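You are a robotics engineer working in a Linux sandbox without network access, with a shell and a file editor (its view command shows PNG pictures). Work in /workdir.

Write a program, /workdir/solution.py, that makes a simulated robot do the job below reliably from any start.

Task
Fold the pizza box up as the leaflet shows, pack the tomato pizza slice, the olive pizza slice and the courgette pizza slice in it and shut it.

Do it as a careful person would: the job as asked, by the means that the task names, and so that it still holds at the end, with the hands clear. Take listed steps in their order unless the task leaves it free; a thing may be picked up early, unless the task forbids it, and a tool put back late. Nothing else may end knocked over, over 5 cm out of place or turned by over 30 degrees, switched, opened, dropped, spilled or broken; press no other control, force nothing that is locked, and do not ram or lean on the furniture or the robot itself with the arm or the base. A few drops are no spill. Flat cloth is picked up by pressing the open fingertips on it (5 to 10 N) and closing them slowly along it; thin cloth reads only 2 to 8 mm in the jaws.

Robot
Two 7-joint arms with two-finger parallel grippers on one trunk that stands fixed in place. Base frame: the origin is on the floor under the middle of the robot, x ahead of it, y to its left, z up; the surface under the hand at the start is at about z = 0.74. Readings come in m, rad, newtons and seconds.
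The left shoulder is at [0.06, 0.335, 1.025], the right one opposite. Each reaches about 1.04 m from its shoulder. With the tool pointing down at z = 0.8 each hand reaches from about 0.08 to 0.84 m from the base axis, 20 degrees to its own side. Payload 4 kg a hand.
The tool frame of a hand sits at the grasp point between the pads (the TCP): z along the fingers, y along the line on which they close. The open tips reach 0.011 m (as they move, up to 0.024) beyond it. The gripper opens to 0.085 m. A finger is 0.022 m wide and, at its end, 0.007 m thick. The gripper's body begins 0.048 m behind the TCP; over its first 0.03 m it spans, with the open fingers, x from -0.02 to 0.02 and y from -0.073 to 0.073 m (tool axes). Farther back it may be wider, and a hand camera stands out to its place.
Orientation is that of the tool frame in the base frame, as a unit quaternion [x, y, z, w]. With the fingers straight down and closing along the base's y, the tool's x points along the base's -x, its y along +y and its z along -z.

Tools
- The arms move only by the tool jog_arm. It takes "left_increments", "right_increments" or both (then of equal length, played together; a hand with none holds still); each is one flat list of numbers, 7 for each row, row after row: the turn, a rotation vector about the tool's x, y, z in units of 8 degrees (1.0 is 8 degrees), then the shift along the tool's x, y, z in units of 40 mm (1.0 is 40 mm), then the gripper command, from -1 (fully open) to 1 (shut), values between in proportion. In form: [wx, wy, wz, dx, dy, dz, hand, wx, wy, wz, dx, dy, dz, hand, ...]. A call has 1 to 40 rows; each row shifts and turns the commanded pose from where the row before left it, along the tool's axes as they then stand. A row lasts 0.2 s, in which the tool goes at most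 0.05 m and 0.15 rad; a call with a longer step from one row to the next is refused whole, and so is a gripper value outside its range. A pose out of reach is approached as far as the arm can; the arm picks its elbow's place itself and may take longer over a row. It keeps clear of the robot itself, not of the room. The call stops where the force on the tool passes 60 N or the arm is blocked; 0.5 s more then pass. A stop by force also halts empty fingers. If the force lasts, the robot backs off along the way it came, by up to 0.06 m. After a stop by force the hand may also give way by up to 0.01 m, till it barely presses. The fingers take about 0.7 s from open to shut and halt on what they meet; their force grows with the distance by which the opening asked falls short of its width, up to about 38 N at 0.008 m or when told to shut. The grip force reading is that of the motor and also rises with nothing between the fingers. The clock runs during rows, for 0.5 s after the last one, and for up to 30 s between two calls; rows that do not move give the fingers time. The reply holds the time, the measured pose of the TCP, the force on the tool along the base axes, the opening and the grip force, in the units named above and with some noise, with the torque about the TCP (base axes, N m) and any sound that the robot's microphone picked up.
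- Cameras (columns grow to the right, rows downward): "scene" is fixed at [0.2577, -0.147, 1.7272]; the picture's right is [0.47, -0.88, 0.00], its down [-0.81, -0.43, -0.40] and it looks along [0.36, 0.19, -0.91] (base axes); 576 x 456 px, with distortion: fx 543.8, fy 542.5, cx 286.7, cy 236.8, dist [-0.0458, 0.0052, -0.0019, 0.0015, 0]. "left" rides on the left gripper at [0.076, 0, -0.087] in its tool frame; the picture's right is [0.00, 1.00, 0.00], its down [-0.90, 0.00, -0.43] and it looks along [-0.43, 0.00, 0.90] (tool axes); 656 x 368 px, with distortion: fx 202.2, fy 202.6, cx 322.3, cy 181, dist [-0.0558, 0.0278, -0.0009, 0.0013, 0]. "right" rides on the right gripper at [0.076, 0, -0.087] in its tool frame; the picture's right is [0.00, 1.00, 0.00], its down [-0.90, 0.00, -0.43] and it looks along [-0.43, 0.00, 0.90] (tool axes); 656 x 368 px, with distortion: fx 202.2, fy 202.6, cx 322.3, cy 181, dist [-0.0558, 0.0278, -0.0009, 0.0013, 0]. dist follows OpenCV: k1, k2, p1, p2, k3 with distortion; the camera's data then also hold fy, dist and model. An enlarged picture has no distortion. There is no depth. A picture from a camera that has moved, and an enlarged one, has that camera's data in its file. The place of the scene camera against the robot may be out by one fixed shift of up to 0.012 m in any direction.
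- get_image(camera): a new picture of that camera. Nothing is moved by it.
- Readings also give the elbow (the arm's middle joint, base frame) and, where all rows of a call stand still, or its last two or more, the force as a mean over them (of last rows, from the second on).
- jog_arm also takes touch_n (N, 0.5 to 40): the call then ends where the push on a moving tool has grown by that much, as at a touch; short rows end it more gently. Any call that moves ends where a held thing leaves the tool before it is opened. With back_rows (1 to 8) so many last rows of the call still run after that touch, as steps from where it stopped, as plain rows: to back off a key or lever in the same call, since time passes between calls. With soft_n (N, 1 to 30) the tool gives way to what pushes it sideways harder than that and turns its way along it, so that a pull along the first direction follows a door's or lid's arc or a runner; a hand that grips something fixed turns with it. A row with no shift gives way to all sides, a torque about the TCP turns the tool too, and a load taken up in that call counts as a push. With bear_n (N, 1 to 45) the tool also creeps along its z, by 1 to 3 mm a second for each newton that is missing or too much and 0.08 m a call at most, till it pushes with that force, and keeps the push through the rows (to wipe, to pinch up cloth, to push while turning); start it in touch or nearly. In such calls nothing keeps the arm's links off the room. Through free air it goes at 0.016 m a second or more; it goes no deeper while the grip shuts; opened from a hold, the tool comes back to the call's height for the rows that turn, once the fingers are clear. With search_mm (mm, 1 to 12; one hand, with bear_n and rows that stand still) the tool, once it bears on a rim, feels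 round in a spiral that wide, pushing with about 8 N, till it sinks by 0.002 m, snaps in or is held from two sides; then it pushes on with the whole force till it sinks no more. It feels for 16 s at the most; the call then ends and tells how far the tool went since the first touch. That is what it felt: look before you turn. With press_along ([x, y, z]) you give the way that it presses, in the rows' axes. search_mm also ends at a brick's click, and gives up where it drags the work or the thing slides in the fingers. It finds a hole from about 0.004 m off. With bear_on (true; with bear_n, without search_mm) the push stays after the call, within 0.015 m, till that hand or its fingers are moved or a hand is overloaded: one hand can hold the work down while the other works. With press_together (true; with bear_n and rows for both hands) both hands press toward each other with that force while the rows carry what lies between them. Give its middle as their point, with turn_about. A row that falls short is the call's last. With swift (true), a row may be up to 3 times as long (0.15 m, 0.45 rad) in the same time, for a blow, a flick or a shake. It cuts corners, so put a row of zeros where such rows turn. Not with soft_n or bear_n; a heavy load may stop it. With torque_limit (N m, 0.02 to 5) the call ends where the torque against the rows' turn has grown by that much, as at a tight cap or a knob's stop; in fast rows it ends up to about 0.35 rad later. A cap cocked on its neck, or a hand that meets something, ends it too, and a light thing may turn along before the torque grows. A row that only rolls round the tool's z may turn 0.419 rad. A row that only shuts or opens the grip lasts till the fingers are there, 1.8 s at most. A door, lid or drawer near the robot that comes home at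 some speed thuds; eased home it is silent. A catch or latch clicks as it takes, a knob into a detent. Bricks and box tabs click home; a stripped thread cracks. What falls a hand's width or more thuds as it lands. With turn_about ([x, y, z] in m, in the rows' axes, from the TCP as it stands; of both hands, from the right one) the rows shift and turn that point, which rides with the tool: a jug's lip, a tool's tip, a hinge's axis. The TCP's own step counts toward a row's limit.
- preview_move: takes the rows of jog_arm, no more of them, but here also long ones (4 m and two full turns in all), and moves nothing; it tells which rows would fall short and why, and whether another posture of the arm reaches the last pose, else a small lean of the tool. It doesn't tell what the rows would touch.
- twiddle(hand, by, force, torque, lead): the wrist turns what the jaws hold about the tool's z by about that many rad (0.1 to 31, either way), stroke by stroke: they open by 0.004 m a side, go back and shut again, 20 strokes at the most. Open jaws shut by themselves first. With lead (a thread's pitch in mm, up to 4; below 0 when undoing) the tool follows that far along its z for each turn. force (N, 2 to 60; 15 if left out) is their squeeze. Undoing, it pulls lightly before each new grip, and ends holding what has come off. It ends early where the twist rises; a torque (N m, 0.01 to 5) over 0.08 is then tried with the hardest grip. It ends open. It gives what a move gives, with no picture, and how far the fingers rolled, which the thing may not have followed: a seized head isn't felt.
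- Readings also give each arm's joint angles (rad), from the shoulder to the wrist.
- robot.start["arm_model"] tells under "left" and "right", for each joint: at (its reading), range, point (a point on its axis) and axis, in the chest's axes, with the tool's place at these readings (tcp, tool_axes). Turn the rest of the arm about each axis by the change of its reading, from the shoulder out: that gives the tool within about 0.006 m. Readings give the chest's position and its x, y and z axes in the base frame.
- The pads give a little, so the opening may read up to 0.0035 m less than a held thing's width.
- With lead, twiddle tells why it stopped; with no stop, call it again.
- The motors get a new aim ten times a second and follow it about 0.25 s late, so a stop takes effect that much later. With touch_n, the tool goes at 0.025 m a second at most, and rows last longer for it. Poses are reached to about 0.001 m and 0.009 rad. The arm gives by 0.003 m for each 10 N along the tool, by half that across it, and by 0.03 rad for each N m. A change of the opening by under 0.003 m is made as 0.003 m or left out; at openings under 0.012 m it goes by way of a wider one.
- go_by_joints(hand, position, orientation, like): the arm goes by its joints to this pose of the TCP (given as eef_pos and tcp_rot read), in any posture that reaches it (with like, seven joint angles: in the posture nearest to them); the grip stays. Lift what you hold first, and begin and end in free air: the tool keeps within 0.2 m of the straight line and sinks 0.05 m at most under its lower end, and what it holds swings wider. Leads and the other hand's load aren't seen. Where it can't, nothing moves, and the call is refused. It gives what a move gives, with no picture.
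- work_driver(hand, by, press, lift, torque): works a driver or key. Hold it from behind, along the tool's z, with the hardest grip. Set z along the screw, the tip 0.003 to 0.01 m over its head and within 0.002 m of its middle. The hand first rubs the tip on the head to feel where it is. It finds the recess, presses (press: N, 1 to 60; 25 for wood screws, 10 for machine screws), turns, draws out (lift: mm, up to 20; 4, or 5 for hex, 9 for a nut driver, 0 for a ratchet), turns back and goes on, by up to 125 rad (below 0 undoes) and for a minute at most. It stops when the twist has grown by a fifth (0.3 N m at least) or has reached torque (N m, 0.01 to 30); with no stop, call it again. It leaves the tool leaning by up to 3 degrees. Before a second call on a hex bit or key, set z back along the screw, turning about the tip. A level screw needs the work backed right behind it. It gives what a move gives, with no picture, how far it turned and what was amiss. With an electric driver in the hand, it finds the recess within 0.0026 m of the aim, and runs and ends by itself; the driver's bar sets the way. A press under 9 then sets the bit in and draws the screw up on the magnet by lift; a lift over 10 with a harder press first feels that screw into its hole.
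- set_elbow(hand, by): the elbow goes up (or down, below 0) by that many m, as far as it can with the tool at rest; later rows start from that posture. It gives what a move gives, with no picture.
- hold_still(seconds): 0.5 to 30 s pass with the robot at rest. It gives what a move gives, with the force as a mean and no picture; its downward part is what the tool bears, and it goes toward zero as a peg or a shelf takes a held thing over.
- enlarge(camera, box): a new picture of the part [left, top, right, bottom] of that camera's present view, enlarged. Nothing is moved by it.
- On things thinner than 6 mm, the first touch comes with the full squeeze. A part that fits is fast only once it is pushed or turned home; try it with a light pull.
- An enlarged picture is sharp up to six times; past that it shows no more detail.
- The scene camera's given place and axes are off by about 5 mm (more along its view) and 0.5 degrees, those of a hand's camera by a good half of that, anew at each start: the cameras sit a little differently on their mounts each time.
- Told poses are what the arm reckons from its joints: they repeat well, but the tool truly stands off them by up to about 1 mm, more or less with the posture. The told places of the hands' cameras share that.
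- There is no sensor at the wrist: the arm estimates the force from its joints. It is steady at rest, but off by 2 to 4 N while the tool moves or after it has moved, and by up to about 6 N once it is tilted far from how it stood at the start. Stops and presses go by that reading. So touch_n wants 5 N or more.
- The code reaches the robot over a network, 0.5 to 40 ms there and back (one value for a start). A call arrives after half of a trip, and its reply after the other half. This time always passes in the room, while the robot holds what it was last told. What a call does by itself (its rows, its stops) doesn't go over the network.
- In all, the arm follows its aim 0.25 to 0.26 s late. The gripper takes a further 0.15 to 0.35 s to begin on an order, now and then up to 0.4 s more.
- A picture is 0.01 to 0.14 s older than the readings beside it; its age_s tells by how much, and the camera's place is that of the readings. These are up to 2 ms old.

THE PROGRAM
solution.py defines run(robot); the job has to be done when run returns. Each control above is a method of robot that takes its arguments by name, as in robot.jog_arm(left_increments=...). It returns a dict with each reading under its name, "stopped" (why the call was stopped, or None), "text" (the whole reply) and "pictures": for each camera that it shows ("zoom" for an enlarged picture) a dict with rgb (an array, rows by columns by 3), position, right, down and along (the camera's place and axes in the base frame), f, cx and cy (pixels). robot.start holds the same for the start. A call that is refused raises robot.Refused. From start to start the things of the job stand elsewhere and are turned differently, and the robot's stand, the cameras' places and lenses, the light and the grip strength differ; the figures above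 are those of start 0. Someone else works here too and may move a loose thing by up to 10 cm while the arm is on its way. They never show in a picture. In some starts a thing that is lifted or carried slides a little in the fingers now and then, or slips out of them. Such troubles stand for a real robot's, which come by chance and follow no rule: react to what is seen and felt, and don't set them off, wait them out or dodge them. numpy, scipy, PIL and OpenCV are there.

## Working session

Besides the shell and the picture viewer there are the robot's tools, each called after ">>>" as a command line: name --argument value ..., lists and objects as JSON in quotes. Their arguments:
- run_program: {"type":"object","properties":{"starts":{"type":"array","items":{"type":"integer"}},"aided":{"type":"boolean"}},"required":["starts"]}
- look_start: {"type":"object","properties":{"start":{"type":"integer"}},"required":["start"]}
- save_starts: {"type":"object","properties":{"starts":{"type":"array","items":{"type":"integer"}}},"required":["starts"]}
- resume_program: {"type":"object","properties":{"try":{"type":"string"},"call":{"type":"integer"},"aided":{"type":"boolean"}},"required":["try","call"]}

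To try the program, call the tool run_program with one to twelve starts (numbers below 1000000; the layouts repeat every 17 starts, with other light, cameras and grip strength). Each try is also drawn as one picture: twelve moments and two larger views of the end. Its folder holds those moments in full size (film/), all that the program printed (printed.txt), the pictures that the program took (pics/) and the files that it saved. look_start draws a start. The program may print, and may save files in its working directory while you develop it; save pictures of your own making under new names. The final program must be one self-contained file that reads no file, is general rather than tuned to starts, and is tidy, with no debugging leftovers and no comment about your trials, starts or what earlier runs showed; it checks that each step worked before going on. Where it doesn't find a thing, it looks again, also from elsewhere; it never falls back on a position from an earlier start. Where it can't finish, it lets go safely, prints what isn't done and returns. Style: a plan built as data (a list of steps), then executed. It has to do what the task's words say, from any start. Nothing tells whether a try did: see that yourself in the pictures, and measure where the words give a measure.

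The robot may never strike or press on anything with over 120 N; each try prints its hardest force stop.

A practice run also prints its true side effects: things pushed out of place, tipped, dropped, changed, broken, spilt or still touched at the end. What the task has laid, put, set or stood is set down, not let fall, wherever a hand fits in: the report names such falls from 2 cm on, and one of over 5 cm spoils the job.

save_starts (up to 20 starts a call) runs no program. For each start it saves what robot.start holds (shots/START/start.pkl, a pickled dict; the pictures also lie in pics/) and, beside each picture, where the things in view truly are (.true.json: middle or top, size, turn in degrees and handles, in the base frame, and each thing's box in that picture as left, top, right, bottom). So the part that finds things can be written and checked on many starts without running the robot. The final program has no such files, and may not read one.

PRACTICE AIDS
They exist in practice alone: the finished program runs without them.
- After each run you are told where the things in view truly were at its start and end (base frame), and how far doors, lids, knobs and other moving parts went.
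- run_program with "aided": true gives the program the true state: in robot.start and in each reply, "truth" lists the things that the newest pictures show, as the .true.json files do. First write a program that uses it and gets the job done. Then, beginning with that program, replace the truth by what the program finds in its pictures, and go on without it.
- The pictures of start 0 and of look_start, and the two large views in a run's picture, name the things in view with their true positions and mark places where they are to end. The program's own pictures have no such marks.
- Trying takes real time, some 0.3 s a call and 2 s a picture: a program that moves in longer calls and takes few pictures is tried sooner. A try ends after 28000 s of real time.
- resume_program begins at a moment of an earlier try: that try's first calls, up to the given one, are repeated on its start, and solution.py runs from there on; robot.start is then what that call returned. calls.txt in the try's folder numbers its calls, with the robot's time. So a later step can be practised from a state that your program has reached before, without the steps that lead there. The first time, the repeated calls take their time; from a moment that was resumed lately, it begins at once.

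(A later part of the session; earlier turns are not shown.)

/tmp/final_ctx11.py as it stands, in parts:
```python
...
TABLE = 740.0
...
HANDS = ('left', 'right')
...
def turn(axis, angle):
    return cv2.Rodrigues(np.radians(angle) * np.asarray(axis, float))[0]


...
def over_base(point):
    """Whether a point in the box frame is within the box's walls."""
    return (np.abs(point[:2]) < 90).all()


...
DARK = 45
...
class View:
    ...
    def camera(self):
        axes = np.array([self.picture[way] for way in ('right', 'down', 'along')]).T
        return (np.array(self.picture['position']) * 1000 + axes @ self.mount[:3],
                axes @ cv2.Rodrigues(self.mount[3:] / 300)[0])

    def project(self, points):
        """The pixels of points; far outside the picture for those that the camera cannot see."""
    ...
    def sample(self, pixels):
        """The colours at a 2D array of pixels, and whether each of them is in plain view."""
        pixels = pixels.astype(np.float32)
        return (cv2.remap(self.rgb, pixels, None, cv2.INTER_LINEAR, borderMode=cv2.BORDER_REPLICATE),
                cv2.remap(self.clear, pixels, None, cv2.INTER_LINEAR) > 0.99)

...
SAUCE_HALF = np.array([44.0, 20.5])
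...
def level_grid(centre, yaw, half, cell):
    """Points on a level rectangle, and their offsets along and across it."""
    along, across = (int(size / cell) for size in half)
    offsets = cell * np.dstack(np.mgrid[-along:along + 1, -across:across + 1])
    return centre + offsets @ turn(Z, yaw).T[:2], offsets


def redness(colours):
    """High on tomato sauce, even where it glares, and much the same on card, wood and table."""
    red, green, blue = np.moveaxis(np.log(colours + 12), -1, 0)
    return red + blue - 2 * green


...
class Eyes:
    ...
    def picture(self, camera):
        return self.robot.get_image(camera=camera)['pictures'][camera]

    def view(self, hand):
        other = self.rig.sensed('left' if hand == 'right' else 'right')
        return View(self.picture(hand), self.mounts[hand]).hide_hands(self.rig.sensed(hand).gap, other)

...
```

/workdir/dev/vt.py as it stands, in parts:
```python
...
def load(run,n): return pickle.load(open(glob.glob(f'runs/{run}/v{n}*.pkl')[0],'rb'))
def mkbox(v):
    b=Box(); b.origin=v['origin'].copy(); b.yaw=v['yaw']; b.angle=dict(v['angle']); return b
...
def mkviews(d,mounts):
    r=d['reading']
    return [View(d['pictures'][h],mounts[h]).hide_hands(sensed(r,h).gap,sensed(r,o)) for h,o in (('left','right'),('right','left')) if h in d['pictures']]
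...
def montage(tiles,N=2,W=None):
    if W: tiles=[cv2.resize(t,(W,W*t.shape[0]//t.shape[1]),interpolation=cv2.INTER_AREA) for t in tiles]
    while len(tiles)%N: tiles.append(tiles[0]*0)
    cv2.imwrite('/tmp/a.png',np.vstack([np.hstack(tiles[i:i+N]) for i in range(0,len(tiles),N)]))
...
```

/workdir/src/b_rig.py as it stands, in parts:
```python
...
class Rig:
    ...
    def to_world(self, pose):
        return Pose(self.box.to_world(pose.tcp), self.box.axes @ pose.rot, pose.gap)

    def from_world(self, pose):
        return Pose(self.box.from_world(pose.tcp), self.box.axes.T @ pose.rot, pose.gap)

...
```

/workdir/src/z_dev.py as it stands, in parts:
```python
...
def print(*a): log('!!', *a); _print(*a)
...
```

```bash
cd /workdir; cat src/z_dev.py; ls runs | tail -40; ls runs/081_start3010 | head -100
```

```text
# ================================================================ dev hooks
import pickle as _pk, sys as _sys, time as _time, base64 as _b64, traceback as _tb
_log = open('log.txt', 'a')
_print = print
def log(*a): _print(*a, file=_log, flush=True)
def print(*a): log('!!', *a); _print(*a)
def _f(v): return ','.join(f'{x:.0f}' for x in v)
TRUE_NAMES = {n: 'pizza box ' + n.replace('near', 'left').replace('far', 'right').replace('wing', 'lid wing').replace('flap', 'lid flap') for n in PANELS}
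def _short(n): return ''.join(w[0] for w in n.split()) if n not in ('flap', 'far wing') else n[:2] + n[-1]


class Proxy:
    def __init__(s, robot):
        s.r, s.Refused, s.start, s.n, s.T, s.now = robot, robot.Refused, dict(robot.start), 0, {}, {}
        s.shown, s.pics, s.last = {}, 0, robot.start
        s.note(robot.start)
    def note(s, r):
        if r.get('truth') is not None:
            s.now = {t['name']: t for t in r['truth']}; s.T.update(s.now)
    def __getattr__(s, name):
        def f(**k):
            s.n += 1
            r = getattr(s.r, name)(**k); s.note(r)
            if 'left_eef_pos' in r: s.last = r
            return r
        return f
    def truth(s):
        b = Box(); t = s.T.get('pizza box')
        if not t: return None
        b.origin[:2] = np.array(t['centre'][:2]) * 1000; b.yaw = t['yaw']
        pv = {'left side': (-91.5, 0), 'right side': (91.5, 0), 'front wall': (0, -81.5), 'back wall': (0, 81.5)}
        A, Q = [(0, 0)], [b.origin[:2].copy()]
        for k, v in pv.items():
            if 'pizza box ' + k in s.now: A.append(v); Q.append(np.array(s.now['pizza box ' + k]['pivot'][:2]) * 1000)
        if len(A) > 3:
            A = np.array(A) @ [1, 1j]; Q = np.array(Q) @ [1, 1j]; z = np.vdot(A - A.mean(), Q - Q.mean()); z /= abs(z); c = Q.mean() - z * A.mean()
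            b.origin[:2] = c.real, c.imag; b.yaw = float(np.degrees(np.angle(z)))
        for n in PANELS:
            if TRUE_NAMES[n] in s.T: b.angle[n] = s.T[TRUE_NAMES[n]]['now']
        return b
    def changes(s):
        b = s.truth()
        if b is None: return ''
        d = {_short(n): round(a) for n, a in b.angle.items()}; d['@'] = f'{_f(b.origin[:2])},{b.yaw:.0f}'
        if s.T['pizza box']['tilt']: d['@'] += f"t{s.T['pizza box']['tilt']}"
        for k in ('tomato', 'olive', 'courgette'):
            t = s.T.get(k + ' pizza slice')
            if t: d[k[:3]] = f"{_f(np.array(t['centre']) * 1000)},{t['yaw']:.0f},{t['tilt']}"
        o = ' '.join(f'{k}={v}' for k, v in d.items() if s.shown.get(k, 0) != v); s.shown.update(d); return o


_call = Rig.call
def _logged(self, control, **k):
    fr, where = _sys._getframe(1), []
    while fr and fr.f_code.co_name != '_perform':
        if 'self' not in fr.f_locals and fr.f_code.co_name not in ('perform', 'stand_by', 'roll'): where.append(f'{fr.f_code.co_name[:9]}:{fr.f_lineno}')
        fr = fr.f_back
    aim = dict(self.aim)
    try:
        accepted = _call(self, control, **k)
        if not accepted: log('!! REFUSED', control)
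    finally:
        r = self.reading; o = f"{self.robot.n} {r['clock']:.0f}s {where[0] if where else ''}{'' if control == 'jog_arm' else ' ' + control[:4]}"
        for h in HANDS:
            F = self.box.axes.T @ r[f'{h}_ft_force']; e = self.box.axes.T @ (self.sensed(h).tcp - aim[h].tcp)
            if f'{h}_increments' in k or k.get('hand') == h or (control == 'hold_still' and h == 'right' and r['right_opening'] > .02):
                o += f' {h[0].upper()}'
                if control == 'jog_arm' and (np.linalg.norm(e) > 1.5 or np.linalg.norm(F) > 4): o += f' e{_f(e)} F{_f(F)}'
                q = np.array(r[f'{h}_joint angles']); m = np.minimum(q - self.arms[h].low, self.arms[h].high - q)
                if m.min() < .12: o += f' q{m.argmin() + 1}!{m.min():.2f}'
                if r[f'{h}_finger_force'] > .5 and r[f'{h}_opening'] > .002: o += f" o{r[f'{h}_opening'] * 1000:.1f}/{r[f'{h}_finger_force']}"
        if r.get('heard'): o += f" HEARD {r['heard']}"
        log(o, '|', self.robot.changes())
        _pk.dump((self.robot.n, where, {a: b for a, b in r.items() if a not in ('pictures', 'text', 'truth', 'arm_model')}, {h: tuple(p) for h, p in aim.items()}, self.robot.now), open('data.pkl', 'ab'))
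    if HALT_AT and self.robot.n >= HALT_AT[0]:
        HALT_AT.pop(0); raise Halt('INJECTED')
    return accepted
Rig.call = _logged
_move = Rig.move
def _split(self, hand, *poses, **options):
    if _sys._getframe(1).f_code.co_name in SPLIT:
        for i in range(0, len(poses), SPLIT[_sys._getframe(1).f_code.co_name]): _move(self, hand, *poses[i:i + SPLIT[_sys._getframe(1).f_code.co_name]], **options)
    else: _move(self, hand, *poses, **options)
Rig.move = _split


def _diff(b, t, lim=2.0):
    if t is None: return ''
    o = t.from_world(b.origin)
    return f'ERR {o[0]:+.1f},{o[1]:+.1f},{b.yaw - t.yaw:+.1f} ' + ' '.join(f'{_short(n)}{b.angle[n] - t.angle[n]:+.0f}' for n in PANELS if abs(b.angle[n] - t.angle[n]) > lim)


_view, _look, _calibrate, _find_blank, _find_slices = Eyes.view, Eyes.look, Eyes.calibrate, Eyes.find_blank, find_slices
_PICS, _EYES = {}, []
def _save(s, tag, before, **more):
    robot = s.robot; t = robot.truth()
    _pk.dump(dict(tag=tag, n=robot.n, pictures=dict(_PICS), reading={k: v for k, v in s.rig.reading.items() if k not in ('pictures', 'text', 'truth', 'arm_model')},
                  truth=t and vars(t), belief=vars(before), after=vars(s.box), mounts=s.mounts, things=dict(robot.T), now=list(robot.now), **more), open(f'v{robot.n:03d}_{tag}.pkl', 'wb'))
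    _PICS.clear()
def _view2(s, hand):
    v = _view(s, hand); _PICS[hand] = v.picture; _EYES[:] = [s]
    by = _sys._getframe(1).f_code.co_name
    if by in ('hover_over_slice', 'spot_slice'): _save(s, 'slice', s.box)
    if by == 'still_lies':
        L = _sys._getframe(1).f_locals; _save(s, 'low', s.box, centre=L['centre'], heading=L['heading'])
        sc, _, pts = match_sauce(v, L['sauce'], 76, 2, [s.box.yaw + 90 + L['heading']]); b = np.unravel_index(sc.argmax(), sc.shape)
        log('  LOW', f"{sc[np.linalg.norm(pts - L['sauce'], axis=2) < 6].max():.2f} best {sc.max():.2f} at", _f((pts[b] - L['sauce']) @ turn(Z, s.box.yaw + L['heading'])))
    if by == 'note_grip': _save(s, 'grip', s.box)
    if by == 'slip':
        _save(s, 'held', s.box); h = s.rig.sensed('right')
        R = [cv2.minMaxLoc(cv2.matchTemplate(toppings(v, h, d, (62, 20)), s.gripped, cv2.TM_CCOEFF_NORMED)) for d in (0, 6, 18, 26, 40, 60)]
        log('  HELD', *[f'{r[1]:.2f}' for r in R], R[0][3][1] - 22, R[0][3][0] - 6)
    return v
_views = Eyes.views
def _views2(s):
    v = _views(s)
    by = _sys._getframe(1).f_code.co_name
    if by in ('survey', 'find_blank'): _save(s, by, s.box)
    return v
def _look2(s, bends=None):
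    before, t0 = s.box.varied(), _time.process_time()
    ok = _look(s, bends); t0 = _time.process_time() - t0
    e, n = support(s.box, s.latest) if ok else (np.ones(len(PANELS)), np.zeros(len(PANELS)))
    moved = before.from_world(s.box.origin)
    log(f'{s.robot.n} LOOK', '' if ok else 'LOST', f'{t0:.1f}s {e.sum():.0f}:{n.sum() / e.sum():.2f} moved {moved[0]:.1f},{moved[1]:.1f},{s.box.yaw - before.yaw:.1f}',
        *[f'{_short(k)}={s.box.angle[k]:.1f}({e[i]:.0f}:{n[i] / max(e[i], 1):.2f})' for i, k in enumerate(PANELS) if k in (bends or {})], _diff(s.box, s.robot.truth()))
    _save(s, 'look', before, bends=bends, ok=ok)
    return ok
def _calibrate2(s, far, views):
    _calibrate(s, far, views)
    log('CALIB', _f(s.box.origin), f'{s.box.yaw:.1f}', _diff(s.box, s.robot.truth()), 'edge', s.table.edge, 'best', s.table.best_place(s.box), 'loose', len(s.loose), {h: m.round(1).tolist() for h, m in s.mounts.items()})
def _find_blank2(s):
    v = _find_blank(s); log('BLANK', _f(s.box.origin), s.box.yaw, _diff(s.box, s.robot.truth())); return v
def find_slices(view, box):
    found = _find_slices(view, box); o = []
    for p in found:
        c = box.from_world(p.centre); o.append(f"{max(p.likeness, key=p.likeness.get)[:3]}@{_f(c)},{wrapped(p.yaw - box.yaw - 90, 180):.0f}")
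        T = [t for k, t in _EYES[0].robot.T.items() if k.endswith('slice')] if _EYES else []
        if T:
            t = min(T, key=lambda t: np.linalg.norm(np.array(t['centre']) * 1000 - p.centre)); d = (p.centre + 10 * Z - np.array(t['centre']) * 1000) @ turn(Z, t['yaw'])
            o[-1] += f"[{t['name'][:3]} {_f(d)},{wrapped(p.yaw - t['yaw'], 180):.0f}]"
    line = 'SLICES ' + ' '.join(o)
    if line != globals().get('_LASTS'): log(line)
    globals()['_LASTS'] = line
    return found
Eyes.view, Eyes.views, Eyes.look, Eyes.calibrate, Eyes.find_blank = _view2, _views2, _look2, _calibrate2, _find_blank2


def _state(job):
    h, e = job.rig.hold, job.eyes
    return dict(n=job.rig.robot.n, box=vars(job.box), aim={k: tuple(p) for k, p in job.rig.aim.items()}, hold=h and (h.pin.hand, tuple(h.pin.touch.tip), tuple(h.aim), h.give),
                mounts=e.mounts, loose=[tuple(p) for p in e.loose], table=e.table and vars(e.table), T=job.rig.robot.T,
                start={k: job.rig.robot.start[k] for k in ('arm_model', 'chest axes', 'chest position')})


_perform, _run = perform, run
def perform(job, step):
    if _sys._getframe(1).f_code.co_name != 'run':
        log('== 1 reslide'); return _perform(job, step)
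    index = _sys._getframe(1).f_locals['index']
    if RESUME and index < RESUME['index']: return True
    if index > LAST: return False
    if RESUME and index == RESUME['index']:
        R = RESUME; vars(job.box).update(R['box']); job.rig.aim = {k: Pose(*p) for k, p in R['aim'].items()}
        job.rig.hold = R['hold'] and Hold(min((BASE_BY_RIGHT, BASE_BY_LEFT, WALL_BY_RIGHT, *LID_BY_RIGHT.values()), key=lambda p: np.linalg.norm(p.touch.tip - R['hold'][1])), Pose(*R['hold'][2]), R['hold'][3])
        job.eyes.mounts, job.eyes.loose = R['mounts'], [Slice(*p) for p in R['loose']]; job.eyes.table = Table.__new__(Table); vars(job.eyes.table).update(R['table'])
        job.eyes.look()
    _pk.dump(dict(_state(job), index=index), open(f'state{index:02d}.pkl', 'wb'))
    globals()['TRIES'] = globals()['HALTS'] = ONCE or TRIES
    log(f'== {index} {step.name} (call {job.rig.robot.n})')
    ok = _perform(job, step)
    _pk.dump(dict(_state(job), index=index + ok), open(f'state{index + 1 if ok else 99:02d}.pkl', 'wb'))
    return ok


def run(robot):
    proxy = Proxy(robot)
    if RESUME:
        proxy.start.update(RESUME['start']); proxy.n = RESUME['n']; proxy.T = {**RESUME['T'], **proxy.now}
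    try:
        _run(proxy)
    except Exception:
        log(_tb.format_exc()); raise
    log('cpu', round(_time.process_time()))
068_start2013
068_start2014
068_start2015
068_start2016
068_start2017
069_start2010
070_start2018
070_start2019
070_start2020
070_start2021
070_start2022
070_start2023
070_start2024
070_start2025
070_start2026
070_start2027
070_start2028
070_start2029
071_start2018
072_start2018
073_start2030
073_start2031
073_start2032
073_start2033
073_start2034
073_start2035
073_start2036
073_start2037
073_start2038
073_start2039
073_start2040
073_start2041
074_start2033
075_start2030
075_start2033
080_start1005
080_start1011
080_start3010
081_start2033
081_start3010
calls.txt
data.pkl
film
film.png
log.txt
pics
printed.txt
solution.py
state00.pkl
state01.pkl
state02.pkl
state03.pkl
state04.pkl
state05.pkl
state06.pkl
state07.pkl
state08.pkl
state09.pkl
state10.pkl
state11.pkl
state12.pkl
state13.pkl
state14.pkl
state15.pkl
state16.pkl
state17.pkl
state18.pkl
state19.pkl
state20.pkl
state21.pkl
state22.pkl
state23.pkl
state24.pkl
v002_find_blank.pkl
v011_survey.pkl
v019_survey.pkl
v021_look.pkl
v031_look.pkl
v037_look.pkl
v045_look.pkl
v051_look.pkl
v059_look.pkl
v063_look.pkl
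v077_look.pkl
v107_look.pkl
v116_look.pkl
v120_look.pkl
v134_look.pkl
v144_look.pkl
v154_look.pkl
v164_look.pkl
v168_look.pkl
v175_look.pkl
v185_look.pkl
v194_look.pkl
v203_look.pkl
v213_look.pkl
v250_look.pkl
v258_look.pkl
v262_look.pkl
v275_look.pkl
v285_look.pkl
v289_look.pkl
v303_look.pkl
v317_look.pkl
v332_look.pkl
v337_look.pkl
v342_look.pkl
v361_look.pkl
v365_slice.pkl
v367_low.pkl
v376_grip.pkl
v378_held.pkl
v380_held.pkl
v384_held.pkl
v390_look.pkl
v394_slice.pkl
v396_low.pkl
v405_grip.pkl
v407_held.pkl
v409_held.pkl
v413_held.pkl
v419_look.pkl
v436_look.pkl
v448_look.pkl
v452_slice.pkl
v454_low.pkl
v463_grip.pkl
v465_held.pkl
v467_held.pkl
v471_held.pkl
v477_look.pkl
v486_look.pkl
v502_look.pkl
```

```bash
cd /workdir; cat > dev/gl.py <<'EOF'
exec(open('/workdir/dev/vt.py').read())
d=load('081_start3010','419')
for k,t in d['things'].items():
    if 'slice' in k or 'board' in k or 'leaf' in k: print(k,{a:b for a,b in t.items() if a in('centre','yaw','size','tilt','top')})
print(d['now'])
vs=mkviews(d,d['mounts'])
b=mkbox(d['after'])
tiles=[]
for v in vs:
    pts,_=level_grid(b.to_world((0,0,13.5)),b.yaw,(110,110),.5)
    c,cl=v.sample(v.project(pts))
    raw=cv2.remap(v.picture['rgb'],v.project(pts).astype(np.float32),None,cv2.INTER_LINEAR)
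    tiles.append(raw[...,::-1])
    plain=np.median(redness(v.rgb[v.rgb[...,1]>DARK][::15]))
    s=np.clip((redness(c)-plain-.09)/.18,0,1)
    tiles.append(np.uint8(np.dstack([s]*3)*255))
    tiles.append(np.dstack([raw[...,2]]*3))
montage(tiles,3)
EOF
python3 dev/gl.py
```

```text
tomato pizza slice {'centre': [0.582, 0.168, 0.753], 'size': [0.1, 0.042, 0.02], 'yaw': -90.0, 'tilt': 0}
olive pizza slice {'centre': [0.505, 0.166, 0.753], 'size': [0.1, 0.042, 0.02], 'yaw': -89.0, 'tilt': 0}
courgette pizza slice {'centre': [0.821, -0.167, 0.762], 'size': [0.1, 0.042, 0.02], 'yaw': -119.0, 'tilt': 0}
box leaflet {'centre': [0.901, 0.228, 0.873], 'size': [0.42, 0.193, 0.265], 'yaw': -87.0, 'tilt': 0}
pizza board {'centre': [0.751, -0.133, 0.746], 'size': [0.15, 0.24, 0.012], 'yaw': -116.0, 'tilt': 0}
['pizza box', 'tomato pizza slice', 'pizza box inside', 'olive pizza slice', 'courgette pizza slice', 'pizza box wall top', 'pizza box lid flap', 'pizza box inner wall', 'pizza box front wall', 'pizza box right front ear', 'pizza box left front ear', 'pizza box right side', 'pizza box left side', 'pizza box right back ear', 'pizza box left back ear', 'pizza box lid']
```

View /tmp/a.png

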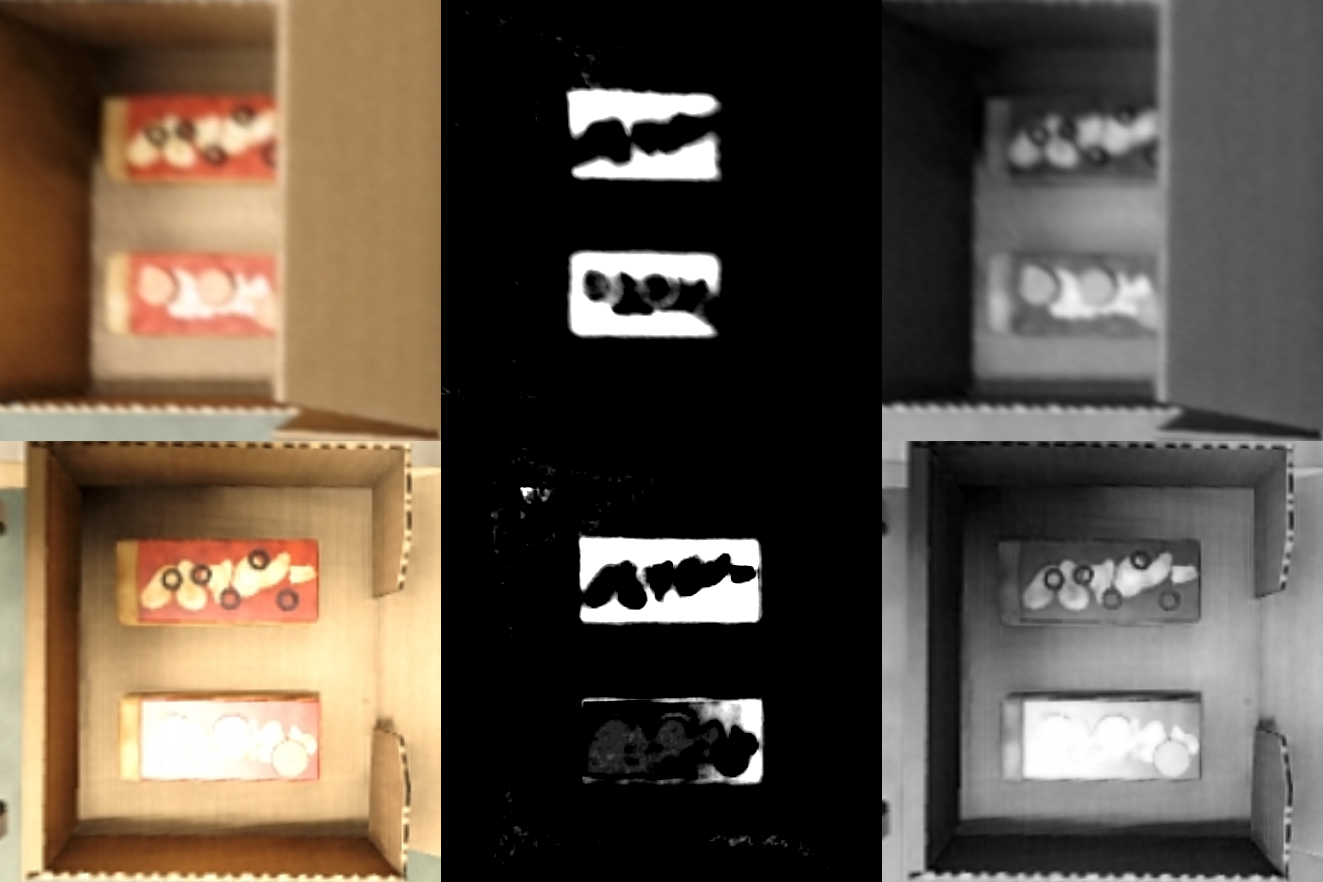

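```bash
cd /workdir; nproc; cat > dev/gl2.py <<'EOF'
exec(open('/workdir/dev/vt.py').read())
from multiprocessing import Pool
cv2.setNumThreads(1)
def sauce_of(view,colours,clear,mode):
    plain = np.median(redness(view.rgb[view.rgb[..., 1] > DARK][::15]))
    s=np.clip((redness(colours) - plain - 0.09) / 0.18, 0, 1)
    if mode==1: s=np.maximum(s,np.clip((colours.min(-1)-235)/40,0,1))
    if mode==2: s=np.maximum(s,np.clip((colours.min(-1)-215)/40,0,1)*(colours[...,0]>295))
    return s*(clear & (colours[..., 0] > DARK))
def kernels(cell,yaws):
    _, offsets = level_grid(0, 0, (58, 58), cell); K=[]
    for yaw in yaws:
        outside = (np.abs(offsets @ turn(Z, yaw)[:2, :2]) - SAUCE_HALF).max(2)
        inner = np.clip(-outside / cell, 0, 1) * np.where(outside > -6, 1, 0.1)
        outer = np.clip(outside / cell, 0, 1) * (outside < 7)
        K.append(inner / inner.sum() - outer / outer.sum())
    return K
K=kernels(2.5,range(0,180,6))
def one(f):
    d=pickle.load(open(f,'rb')); out=[]
    if d['tag']=='look' and d['after']['angle']['back wall']<20: return out
    if d['tag']=='look' and d['after']['angle']['lid']>60: return out
    T=[(k[:3],np.array(t['centre'])*1000,t['yaw']) for k,t in d['things'].items() if k.endswith('slice')]
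    b=mkbox(d['after'])
    for h,v in zip([h for h in HANDS if h in d['pictures']],mkviews(d,d['mounts'])):
        position, axes = v.camera()
        centre = np.r_[(position + axes[:, 2] * 60)[:2], TABLE + 20]
        points,_=level_grid(centre,0,(380,380),2.5)
        col,cl=v.sample(v.project(points))
        S=[np.max([cv2.filter2D(np.float32(sauce_of(v,col,cl,m)),-1,k,borderType=cv2.BORDER_CONSTANT) for k in K],0) for m in range(3)]
        far=np.ones(cl.shape,bool); tr=[]
        for k,c,yaw in T:
            cc=position+(c+2*Z-position)*(position[2]-centre[2])/(position[2]-c[2]-2)
            dd=np.linalg.norm((points-cc)[...,:2],axis=2)
            far&=~(np.abs((points-cc)@turn(Z,yaw))[...,:2]<(80,41)).all(2)
            g,_=level_grid(c+2*Z,yaw,(50,21),5); vis=v.sample(v.project(g))[1].mean()
            if dd.min()<5: tr.append((k,over_base(b.from_world(c)),vis,np.linalg.norm(c-position),[s[dd<14].max() for s in S]))
        fl=[]
        for s in S:
            i=np.unravel_index((s*far).argmax(),s.shape); fl.append((s[i],points[i]))
        out.append((f,d['tag'],h,tr,fl))
    return out
if __name__=='__main__':
    F=[f for r in ('063','068','069','070','081','080') for t in ('look','slice','survey','find_blank') for f in glob.glob(f'runs/{r}_*/v*_{t}.pkl')]
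    print(len(F))
    with Pool(os.cpu_count()) as p: R=[o for r in p.map(one,F,8) for o in r]
    pickle.dump(R,open('/tmp/gl2.pkl','wb')); print(len(R))
EOF
time python3 dev/gl2.py
```

```text
2
1389
698
real	5m35.998s
user	10m49.967s
sys	0m3.442s
```

```bash
cd /workdir; cat > dev/gl3.py <<'EOF'
import pickle,numpy as np
np.set_printoptions(precision=2,suppress=True,linewidth=200)
R=pickle.load(open('/tmp/gl2.pkl','rb'))
def pct(a): a=np.array(a); return len(a),np.percentile(a,[0,1,5,25,50],axis=0).T.round(2).tolist()
for name,sel in (('inbox right',lambda t,h,r:t=='look' and h=='right' and r[1]),('inbox left',lambda t,h,r:t=='look' and h=='left' and r[1]),('loose slice',lambda t,h,r:t=='slice' and not r[1] and r[2]>.95),('loose survey',lambda t,h,r:t in('survey','find_blank') and r[2]>.95 and r[3]<450)):
    A=[(r[4],f) for f,t,h,tr,fl in R for r in tr if sel(t,h,r)]
    print(name,*pct([a for a,_ in A]))
    for a,f in sorted(A,key=lambda x:x[0][0])[:5]: print('   ',np.array(a),f[5:])
for t0 in ('look','slice','survey','find_blank'):
  for h0 in ('left','right'):
    A=[([x[0] for x in fl],f,fl) for f,t,h,tr,fl in R if t==t0 and h==h0]
    if not A: continue
    print('false',t0,h0,len(A),np.percentile([a[0] for a in A],[50,95,99,100],axis=0).T.round(2).tolist())
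    for a,f,fl in sorted(A,key=lambda x:-x[0][2])[:3]: print('   ',np.array(a),f[5:],fl[2][1])
EOF
python3 dev/gl3.py
```

```text
inbox right 79 [[0.25, 0.27, 0.31, 0.45, 0.74], [0.28, 0.29, 0.33, 0.51, 0.74], [0.28, 0.29, 0.33, 0.51, 0.75]]
    [0.25 0.69 0.8 ] 081_start3010/v419_look.pkl
    [0.28 0.28 0.28] 063_start24/v343_look.pkl
    [0.29 0.29 0.29] 063_start24/v343_look.pkl
    [0.29 0.29 0.29] 081_start2033/v430_look.pkl
    [0.31 0.31 0.31] 063_start21/v352_look.pkl
inbox left 79 [[0.0, 0.0, 0.02, 0.31, 0.69], [0.0, 0.0, 0.02, 0.31, 0.69], [0.0, 0.0, 0.02, 0.31, 0.69]]
    [0. 0. 0.] 081_start3010/v486_look.pkl
    [0. 0. 0.] 063_start25/v345_look.pkl
    [0. 0. 0.] 063_start25/v345_look.pkl
    [0.01 0.01 0.01] 063_start24/v343_look.pkl
    [0.02 0.02 0.02] 063_start21/v352_look.pkl
loose slice 28 [[0.46, 0.49, 0.56, 0.6, 0.65], [0.57, 0.57, 0.58, 0.62, 0.66], [0.57, 0.58, 0.58, 0.62, 0.69]]
    [0.46 0.67 0.64] 081_start3010/v452_slice.pkl
    [0.56 0.63 0.7 ] 081_start3010/v365_slice.pkl
    [0.57 0.57 0.57] 081_start2033/v324_slice.pkl
    [0.58 0.58 0.58] 063_start24/v313_slice.pkl
    [0.58 0.58 0.58] 063_start27/v319_slice.pkl
loose survey 42 [[0.5, 0.53, 0.58, 0.62, 0.75], [0.5, 0.53, 0.58, 0.64, 0.76], [0.5, 0.53, 0.58, 0.7, 0.76]]
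    [0.5 0.5 0.5] 063_start24/v007_survey.pkl
    [0.58 0.58 0.58] 080_start1005/v002_find_blank.pkl
    [0.58 0.58 0.58] 063_start45/v002_find_blank.pkl
    [0.58 0.58 0.58] 080_start1011/v007_survey.pkl
    [0.58 0.58 0.58] 080_start1011/v002_find_blank.pkl
false look left 189 [[0.37, 0.85, 0.87, 0.88], [0.37, 0.85, 0.87, 0.88], [0.37, 0.85, 0.87, 0.88]]
    [0.88 0.88 0.88] 068_start2009/v289_look.pkl [557.47 171.78 760.  ]
    [0.87 0.87 0.88] 070_start2018/v293_look.pkl [601.89 157.01 760.  ]
    [0.87 0.87 0.87] 070_start2027/v293_look.pkl [552.3  150.27 760.  ]
false look right 189 [[0.66, 0.85, 0.86, 0.87], [0.68, 0.85, 0.86, 0.87], [0.7, 0.85, 0.86, 0.87]]
    [0.87 0.87 0.87] 070_start2022/v357_look.pkl [506.45 162.51 760.  ]
    [0.86 0.86 0.86] 070_start2021/v283_look.pkl [572.56 155.74 760.  ]
    [0.86 0.86 0.86] 070_start2024/v396_look.pkl [488.82 152.   760.  ]
false slice right 98 [[0.72, 0.79, 0.81, 0.82], [0.72, 0.79, 0.81, 0.82], [0.72, 0.79, 0.81, 0.82]]
    [0.82 0.82 0.82] 070_start2028/v268_slice.pkl [597.23 -85.57 760.  ]
    [0.81 0.81 0.81] 070_start2018/v268_slice.pkl [ 660.4  -134.43  760.  ]
    [0.78 0.78 0.8 ] 070_start2028/v299_slice.pkl [ 609.1  -170.44  760.  ]
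false survey left 74 [[0.1, 0.45, 0.6, 0.66], [0.1, 0.45, 0.63, 0.66], [0.1, 0.45, 0.61, 0.66]]
    [0.66 0.66 0.66] 070_start2028/v007_survey.pkl [599.03 -99.15 760.  ]
    [0.58 0.62 0.59] 070_start2022/v007_survey.pkl [654.48 -76.48 760.  ]
    [0.56 0.56 0.56] 070_start2020/v007_survey.pkl [502.28 -99.58 760.  ]
false survey right 74 [[0.17, 0.82, 0.82, 0.82], [0.18, 0.82, 0.83, 0.84], [0.2, 0.82, 0.83, 0.84]]
    [0.79 0.84 0.84] 070_start2018/v007_survey.pkl [ 665.63 -218.17  760.  ]
    [0.82 0.82 0.82] 070_start2029/v007_survey.pkl [ 623.87 -170.5   760.  ]
    [0.82 0.82 0.82] 070_start2026/v007_survey.pkl [ 517.56 -116.04  760.  ]
false find_blank left 37 [[0.24, 0.78, 0.8, 0.81], [0.3, 0.78, 0.8, 0.81], [0.32, 0.78, 0.81, 0.81]]
    [0.81 0.81 0.81] 070_start2026/v002_find_blank.pkl [ 510.17 -120.43  760.  ]
    [0.78 0.78 0.8 ] 068_start2011/v002_find_blank.pkl [ 615.06 -177.23  760.  ]
    [0.78 0.78 0.78] 070_start2028/v002_find_blank.pkl [ 600.51 -101.93  760.  ]
false find_blank right 37 [[0.72, 0.82, 0.83, 0.84], [0.72, 0.82, 0.83, 0.84], [0.72, 0.82, 0.83, 0.84]]
    [0.84 0.84 0.84] 070_start2021/v002_find_blank.pkl [ 557.12 -283.39  760.  ]
    [0.78 0.81 0.83] 070_start2018/v002_find_blank.pkl [ 664.44 -212.17  760.  ]
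    [0.82 0.82 0.82] 070_start2026/v002_find_blank.pkl [ 469.01 -175.82  760.  ]
```

```bash
cd /workdir; sed -i "s/if t==t0 and h==h0\]/if t==t0 and h==h0 and f[5:8] in ('063','080','081')]/" dev/gl3.py; python3 dev/gl3.py | sed -n '/false/,$p'; grep -n "== 23\|343 LOOK" runs/063_start24/log.txt;  grep -n "== 23\|430 LOOK" runs/081_start2033/log.txt
```

```text
false look left 43 [[0.15, 0.17, 0.18, 0.18], [0.15, 0.17, 0.18, 0.18], [0.15, 0.17, 0.18, 0.18]]
    [0.18 0.18 0.18] 081_start2033/v380_look.pkl [423.   140.39 760.  ]
    [0.17 0.17 0.17] 063_start25/v303_look.pkl [457.87 128.19 760.  ]
    [0.17 0.17 0.17] 081_start3010/v477_look.pkl [438.71 142.77 760.  ]
false look right 43 [[0.14, 0.18, 0.18, 0.18], [0.15, 0.25, 0.37, 0.44], [0.15, 0.4, 0.45, 0.46]]
    [0.13 0.44 0.46] 081_start3010/v419_look.pkl [826.75 265.05 760.  ]
    [0.14 0.26 0.43] 081_start3010/v390_look.pkl [834.77 240.5  760.  ]
    [0.13 0.19 0.41] 081_start3010/v477_look.pkl [836.63 246.05 760.  ]
false slice right 21 [[0.15, 0.34, 0.35, 0.36], [0.15, 0.36, 0.36, 0.37], [0.16, 0.36, 0.45, 0.47]]
    [0.18 0.37 0.47] 081_start3010/v452_slice.pkl [949.36  29.31 760.  ]
    [0.36 0.36 0.36] 081_start2033/v324_slice.pkl [ 174.29 -402.58  760.  ]
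    [0.14 0.23 0.34] 081_start3010/v394_slice.pkl [1028.16 -317.83  760.  ]
false survey left 26 [[0.08, 0.16, 0.19, 0.2], [0.09, 0.2, 0.24, 0.25], [0.09, 0.26, 0.32, 0.35]]
    [0.12 0.25 0.35] 080_start3010/v011_survey.pkl [820.45 399.3  760.  ]
    [0.08 0.12 0.26] 081_start3010/v011_survey.pkl [485.02 348.79 760.  ]
    [0.13 0.2  0.26] 080_start1005/v007_survey.pkl [ 528.14 -271.34  760.  ]
false survey right 26 [[0.13, 0.19, 0.19, 0.19], [0.14, 0.26, 0.29, 0.3], [0.14, 0.33, 0.46, 0.5]]
    [0.13 0.28 0.5 ] 063_start23/v057_survey.pkl [823.9  328.21 760.  ]
    [0.04 0.14 0.34] 080_start3010/v011_survey.pkl [840.06 173.74 760.  ]
    [0.19 0.2  0.31] 063_start23/v007_survey.pkl [ 621.77 -369.56  760.  ]
false find_blank left 13 [[0.12, 0.15, 0.16, 0.16], [0.12, 0.3, 0.3, 0.3], [0.12, 0.32, 0.32, 0.32]]
    [0.14 0.3  0.32] 081_start3010/v002_find_blank.pkl [430.87 -84.79 760.  ]
    [0.14 0.3  0.32] 080_start3010/v002_find_blank.pkl [430.87 -84.79 760.  ]
    [0.12 0.3  0.31] 063_start23/v002_find_blank.pkl [424.14 142.05 760.  ]
false find_blank right 13 [[0.15, 0.17, 0.17, 0.17], [0.15, 0.26, 0.28, 0.29], [0.16, 0.27, 0.3, 0.31]]
    [0.16 0.29 0.31] 063_start23/v002_find_blank.pkl [ 426.89 -160.16  760.  ]
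    [0.   0.06 0.25] 080_start3010/v002_find_blank.pkl [ 453.96 -296.73  760.  ]
    [0.   0.06 0.25] 081_start3010/v002_find_blank.pkl [ 453.96 -296.73  760.  ]
332:343 LOOK  0.2s 630:0.70 moved -2.7,0.1,-1.0 ERR +0.6,+1.3,-0.3 l+3 flp-3 nbe-2 fs+2 ffe-2
412:== 23 shut the lid (call 421)
420:430 LOOK  0.1s 620:0.70 moved 0.0,1.7,-0.5 ERR +0.3,+2.7,-0.3 l+2 nfe-3 nbe+3 ffe-3 fbe+2
```

```bash
cd /workdir; grep -h "HELD" runs/0{63,68,69,70,81}_*/log.txt | awk '{m=($2>$3)?$2:$3; print m}' | sort -n | head -20 | tr '\n' ' '; echo; grep -h HELD runs/0{63,68,69,70,81}_*/log.txt | wc -l; grep "HELD\|LOW" runs/081_start3010/log.txt; grep -h "LOW" runs/0{63,68,69,70,81}_*/log.txt | awk '{print $2}' | sort -n | head -12 | tr '\n' ' '
cat > dev/gl4.py <<'EOF'
exec(open('/workdir/dev/vt.py').read())
T=[]
for r,n in (('081_start2033','324'),('081_start3010','452'),('081_start3010','454'),('081_start3010','463'),('081_start3010','467'),('081_start3010','471')):
    d=load(r,n); v=mkviews(d,d['mounts'])[-1]; im=v.picture['rgb'][...,::-1].copy()
    if n=='324': cv2.circle(im,tuple(np.int32(v.project(np.array([174.,-402.6,760.])))),20,(0,255,0),1)
    T.append(im)
montage(T,2)
EOF
python3 dev/gl4.py
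```

```text
0.61 0.64 0.67 0.69 0.69 0.71 0.71 0.72 0.74 0.75 0.76 0.76 0.76 0.77 0.77 0.77 0.77 0.78 0.78 0.78 
293
  LOW 0.74 best 0.74 at 0,0,0
  HELD 0.96 0.85 0.47 0.46 0.49 0.48 0 0
  HELD 0.91 0.83 0.48 0.45 0.46 0.46 0 0
  HELD 0.87 0.82 0.48 0.39 0.34 0.44 0 0
  LOW 0.73 best 0.73 at 0,0,0
  HELD 0.98 0.92 0.65 0.53 0.38 0.28 0 0
  HELD 0.89 0.82 0.58 0.50 0.40 0.32 0 0
  HELD 0.89 0.84 0.61 0.53 0.41 0.23 0 0
  LOW 0.54 best 0.54 at 2,1,0
  HELD 0.87 0.79 0.61 0.54 0.47 0.63 -1 0
  HELD 0.85 0.82 0.68 0.62 0.55 0.62 0 0
  HELD 0.77 0.74 0.60 0.52 0.49 0.49 0 0
0.54 0.60 0.61 0.61 0.63 0.63 0.63 0.64 0.64 0.64 0.65 0.65 
```

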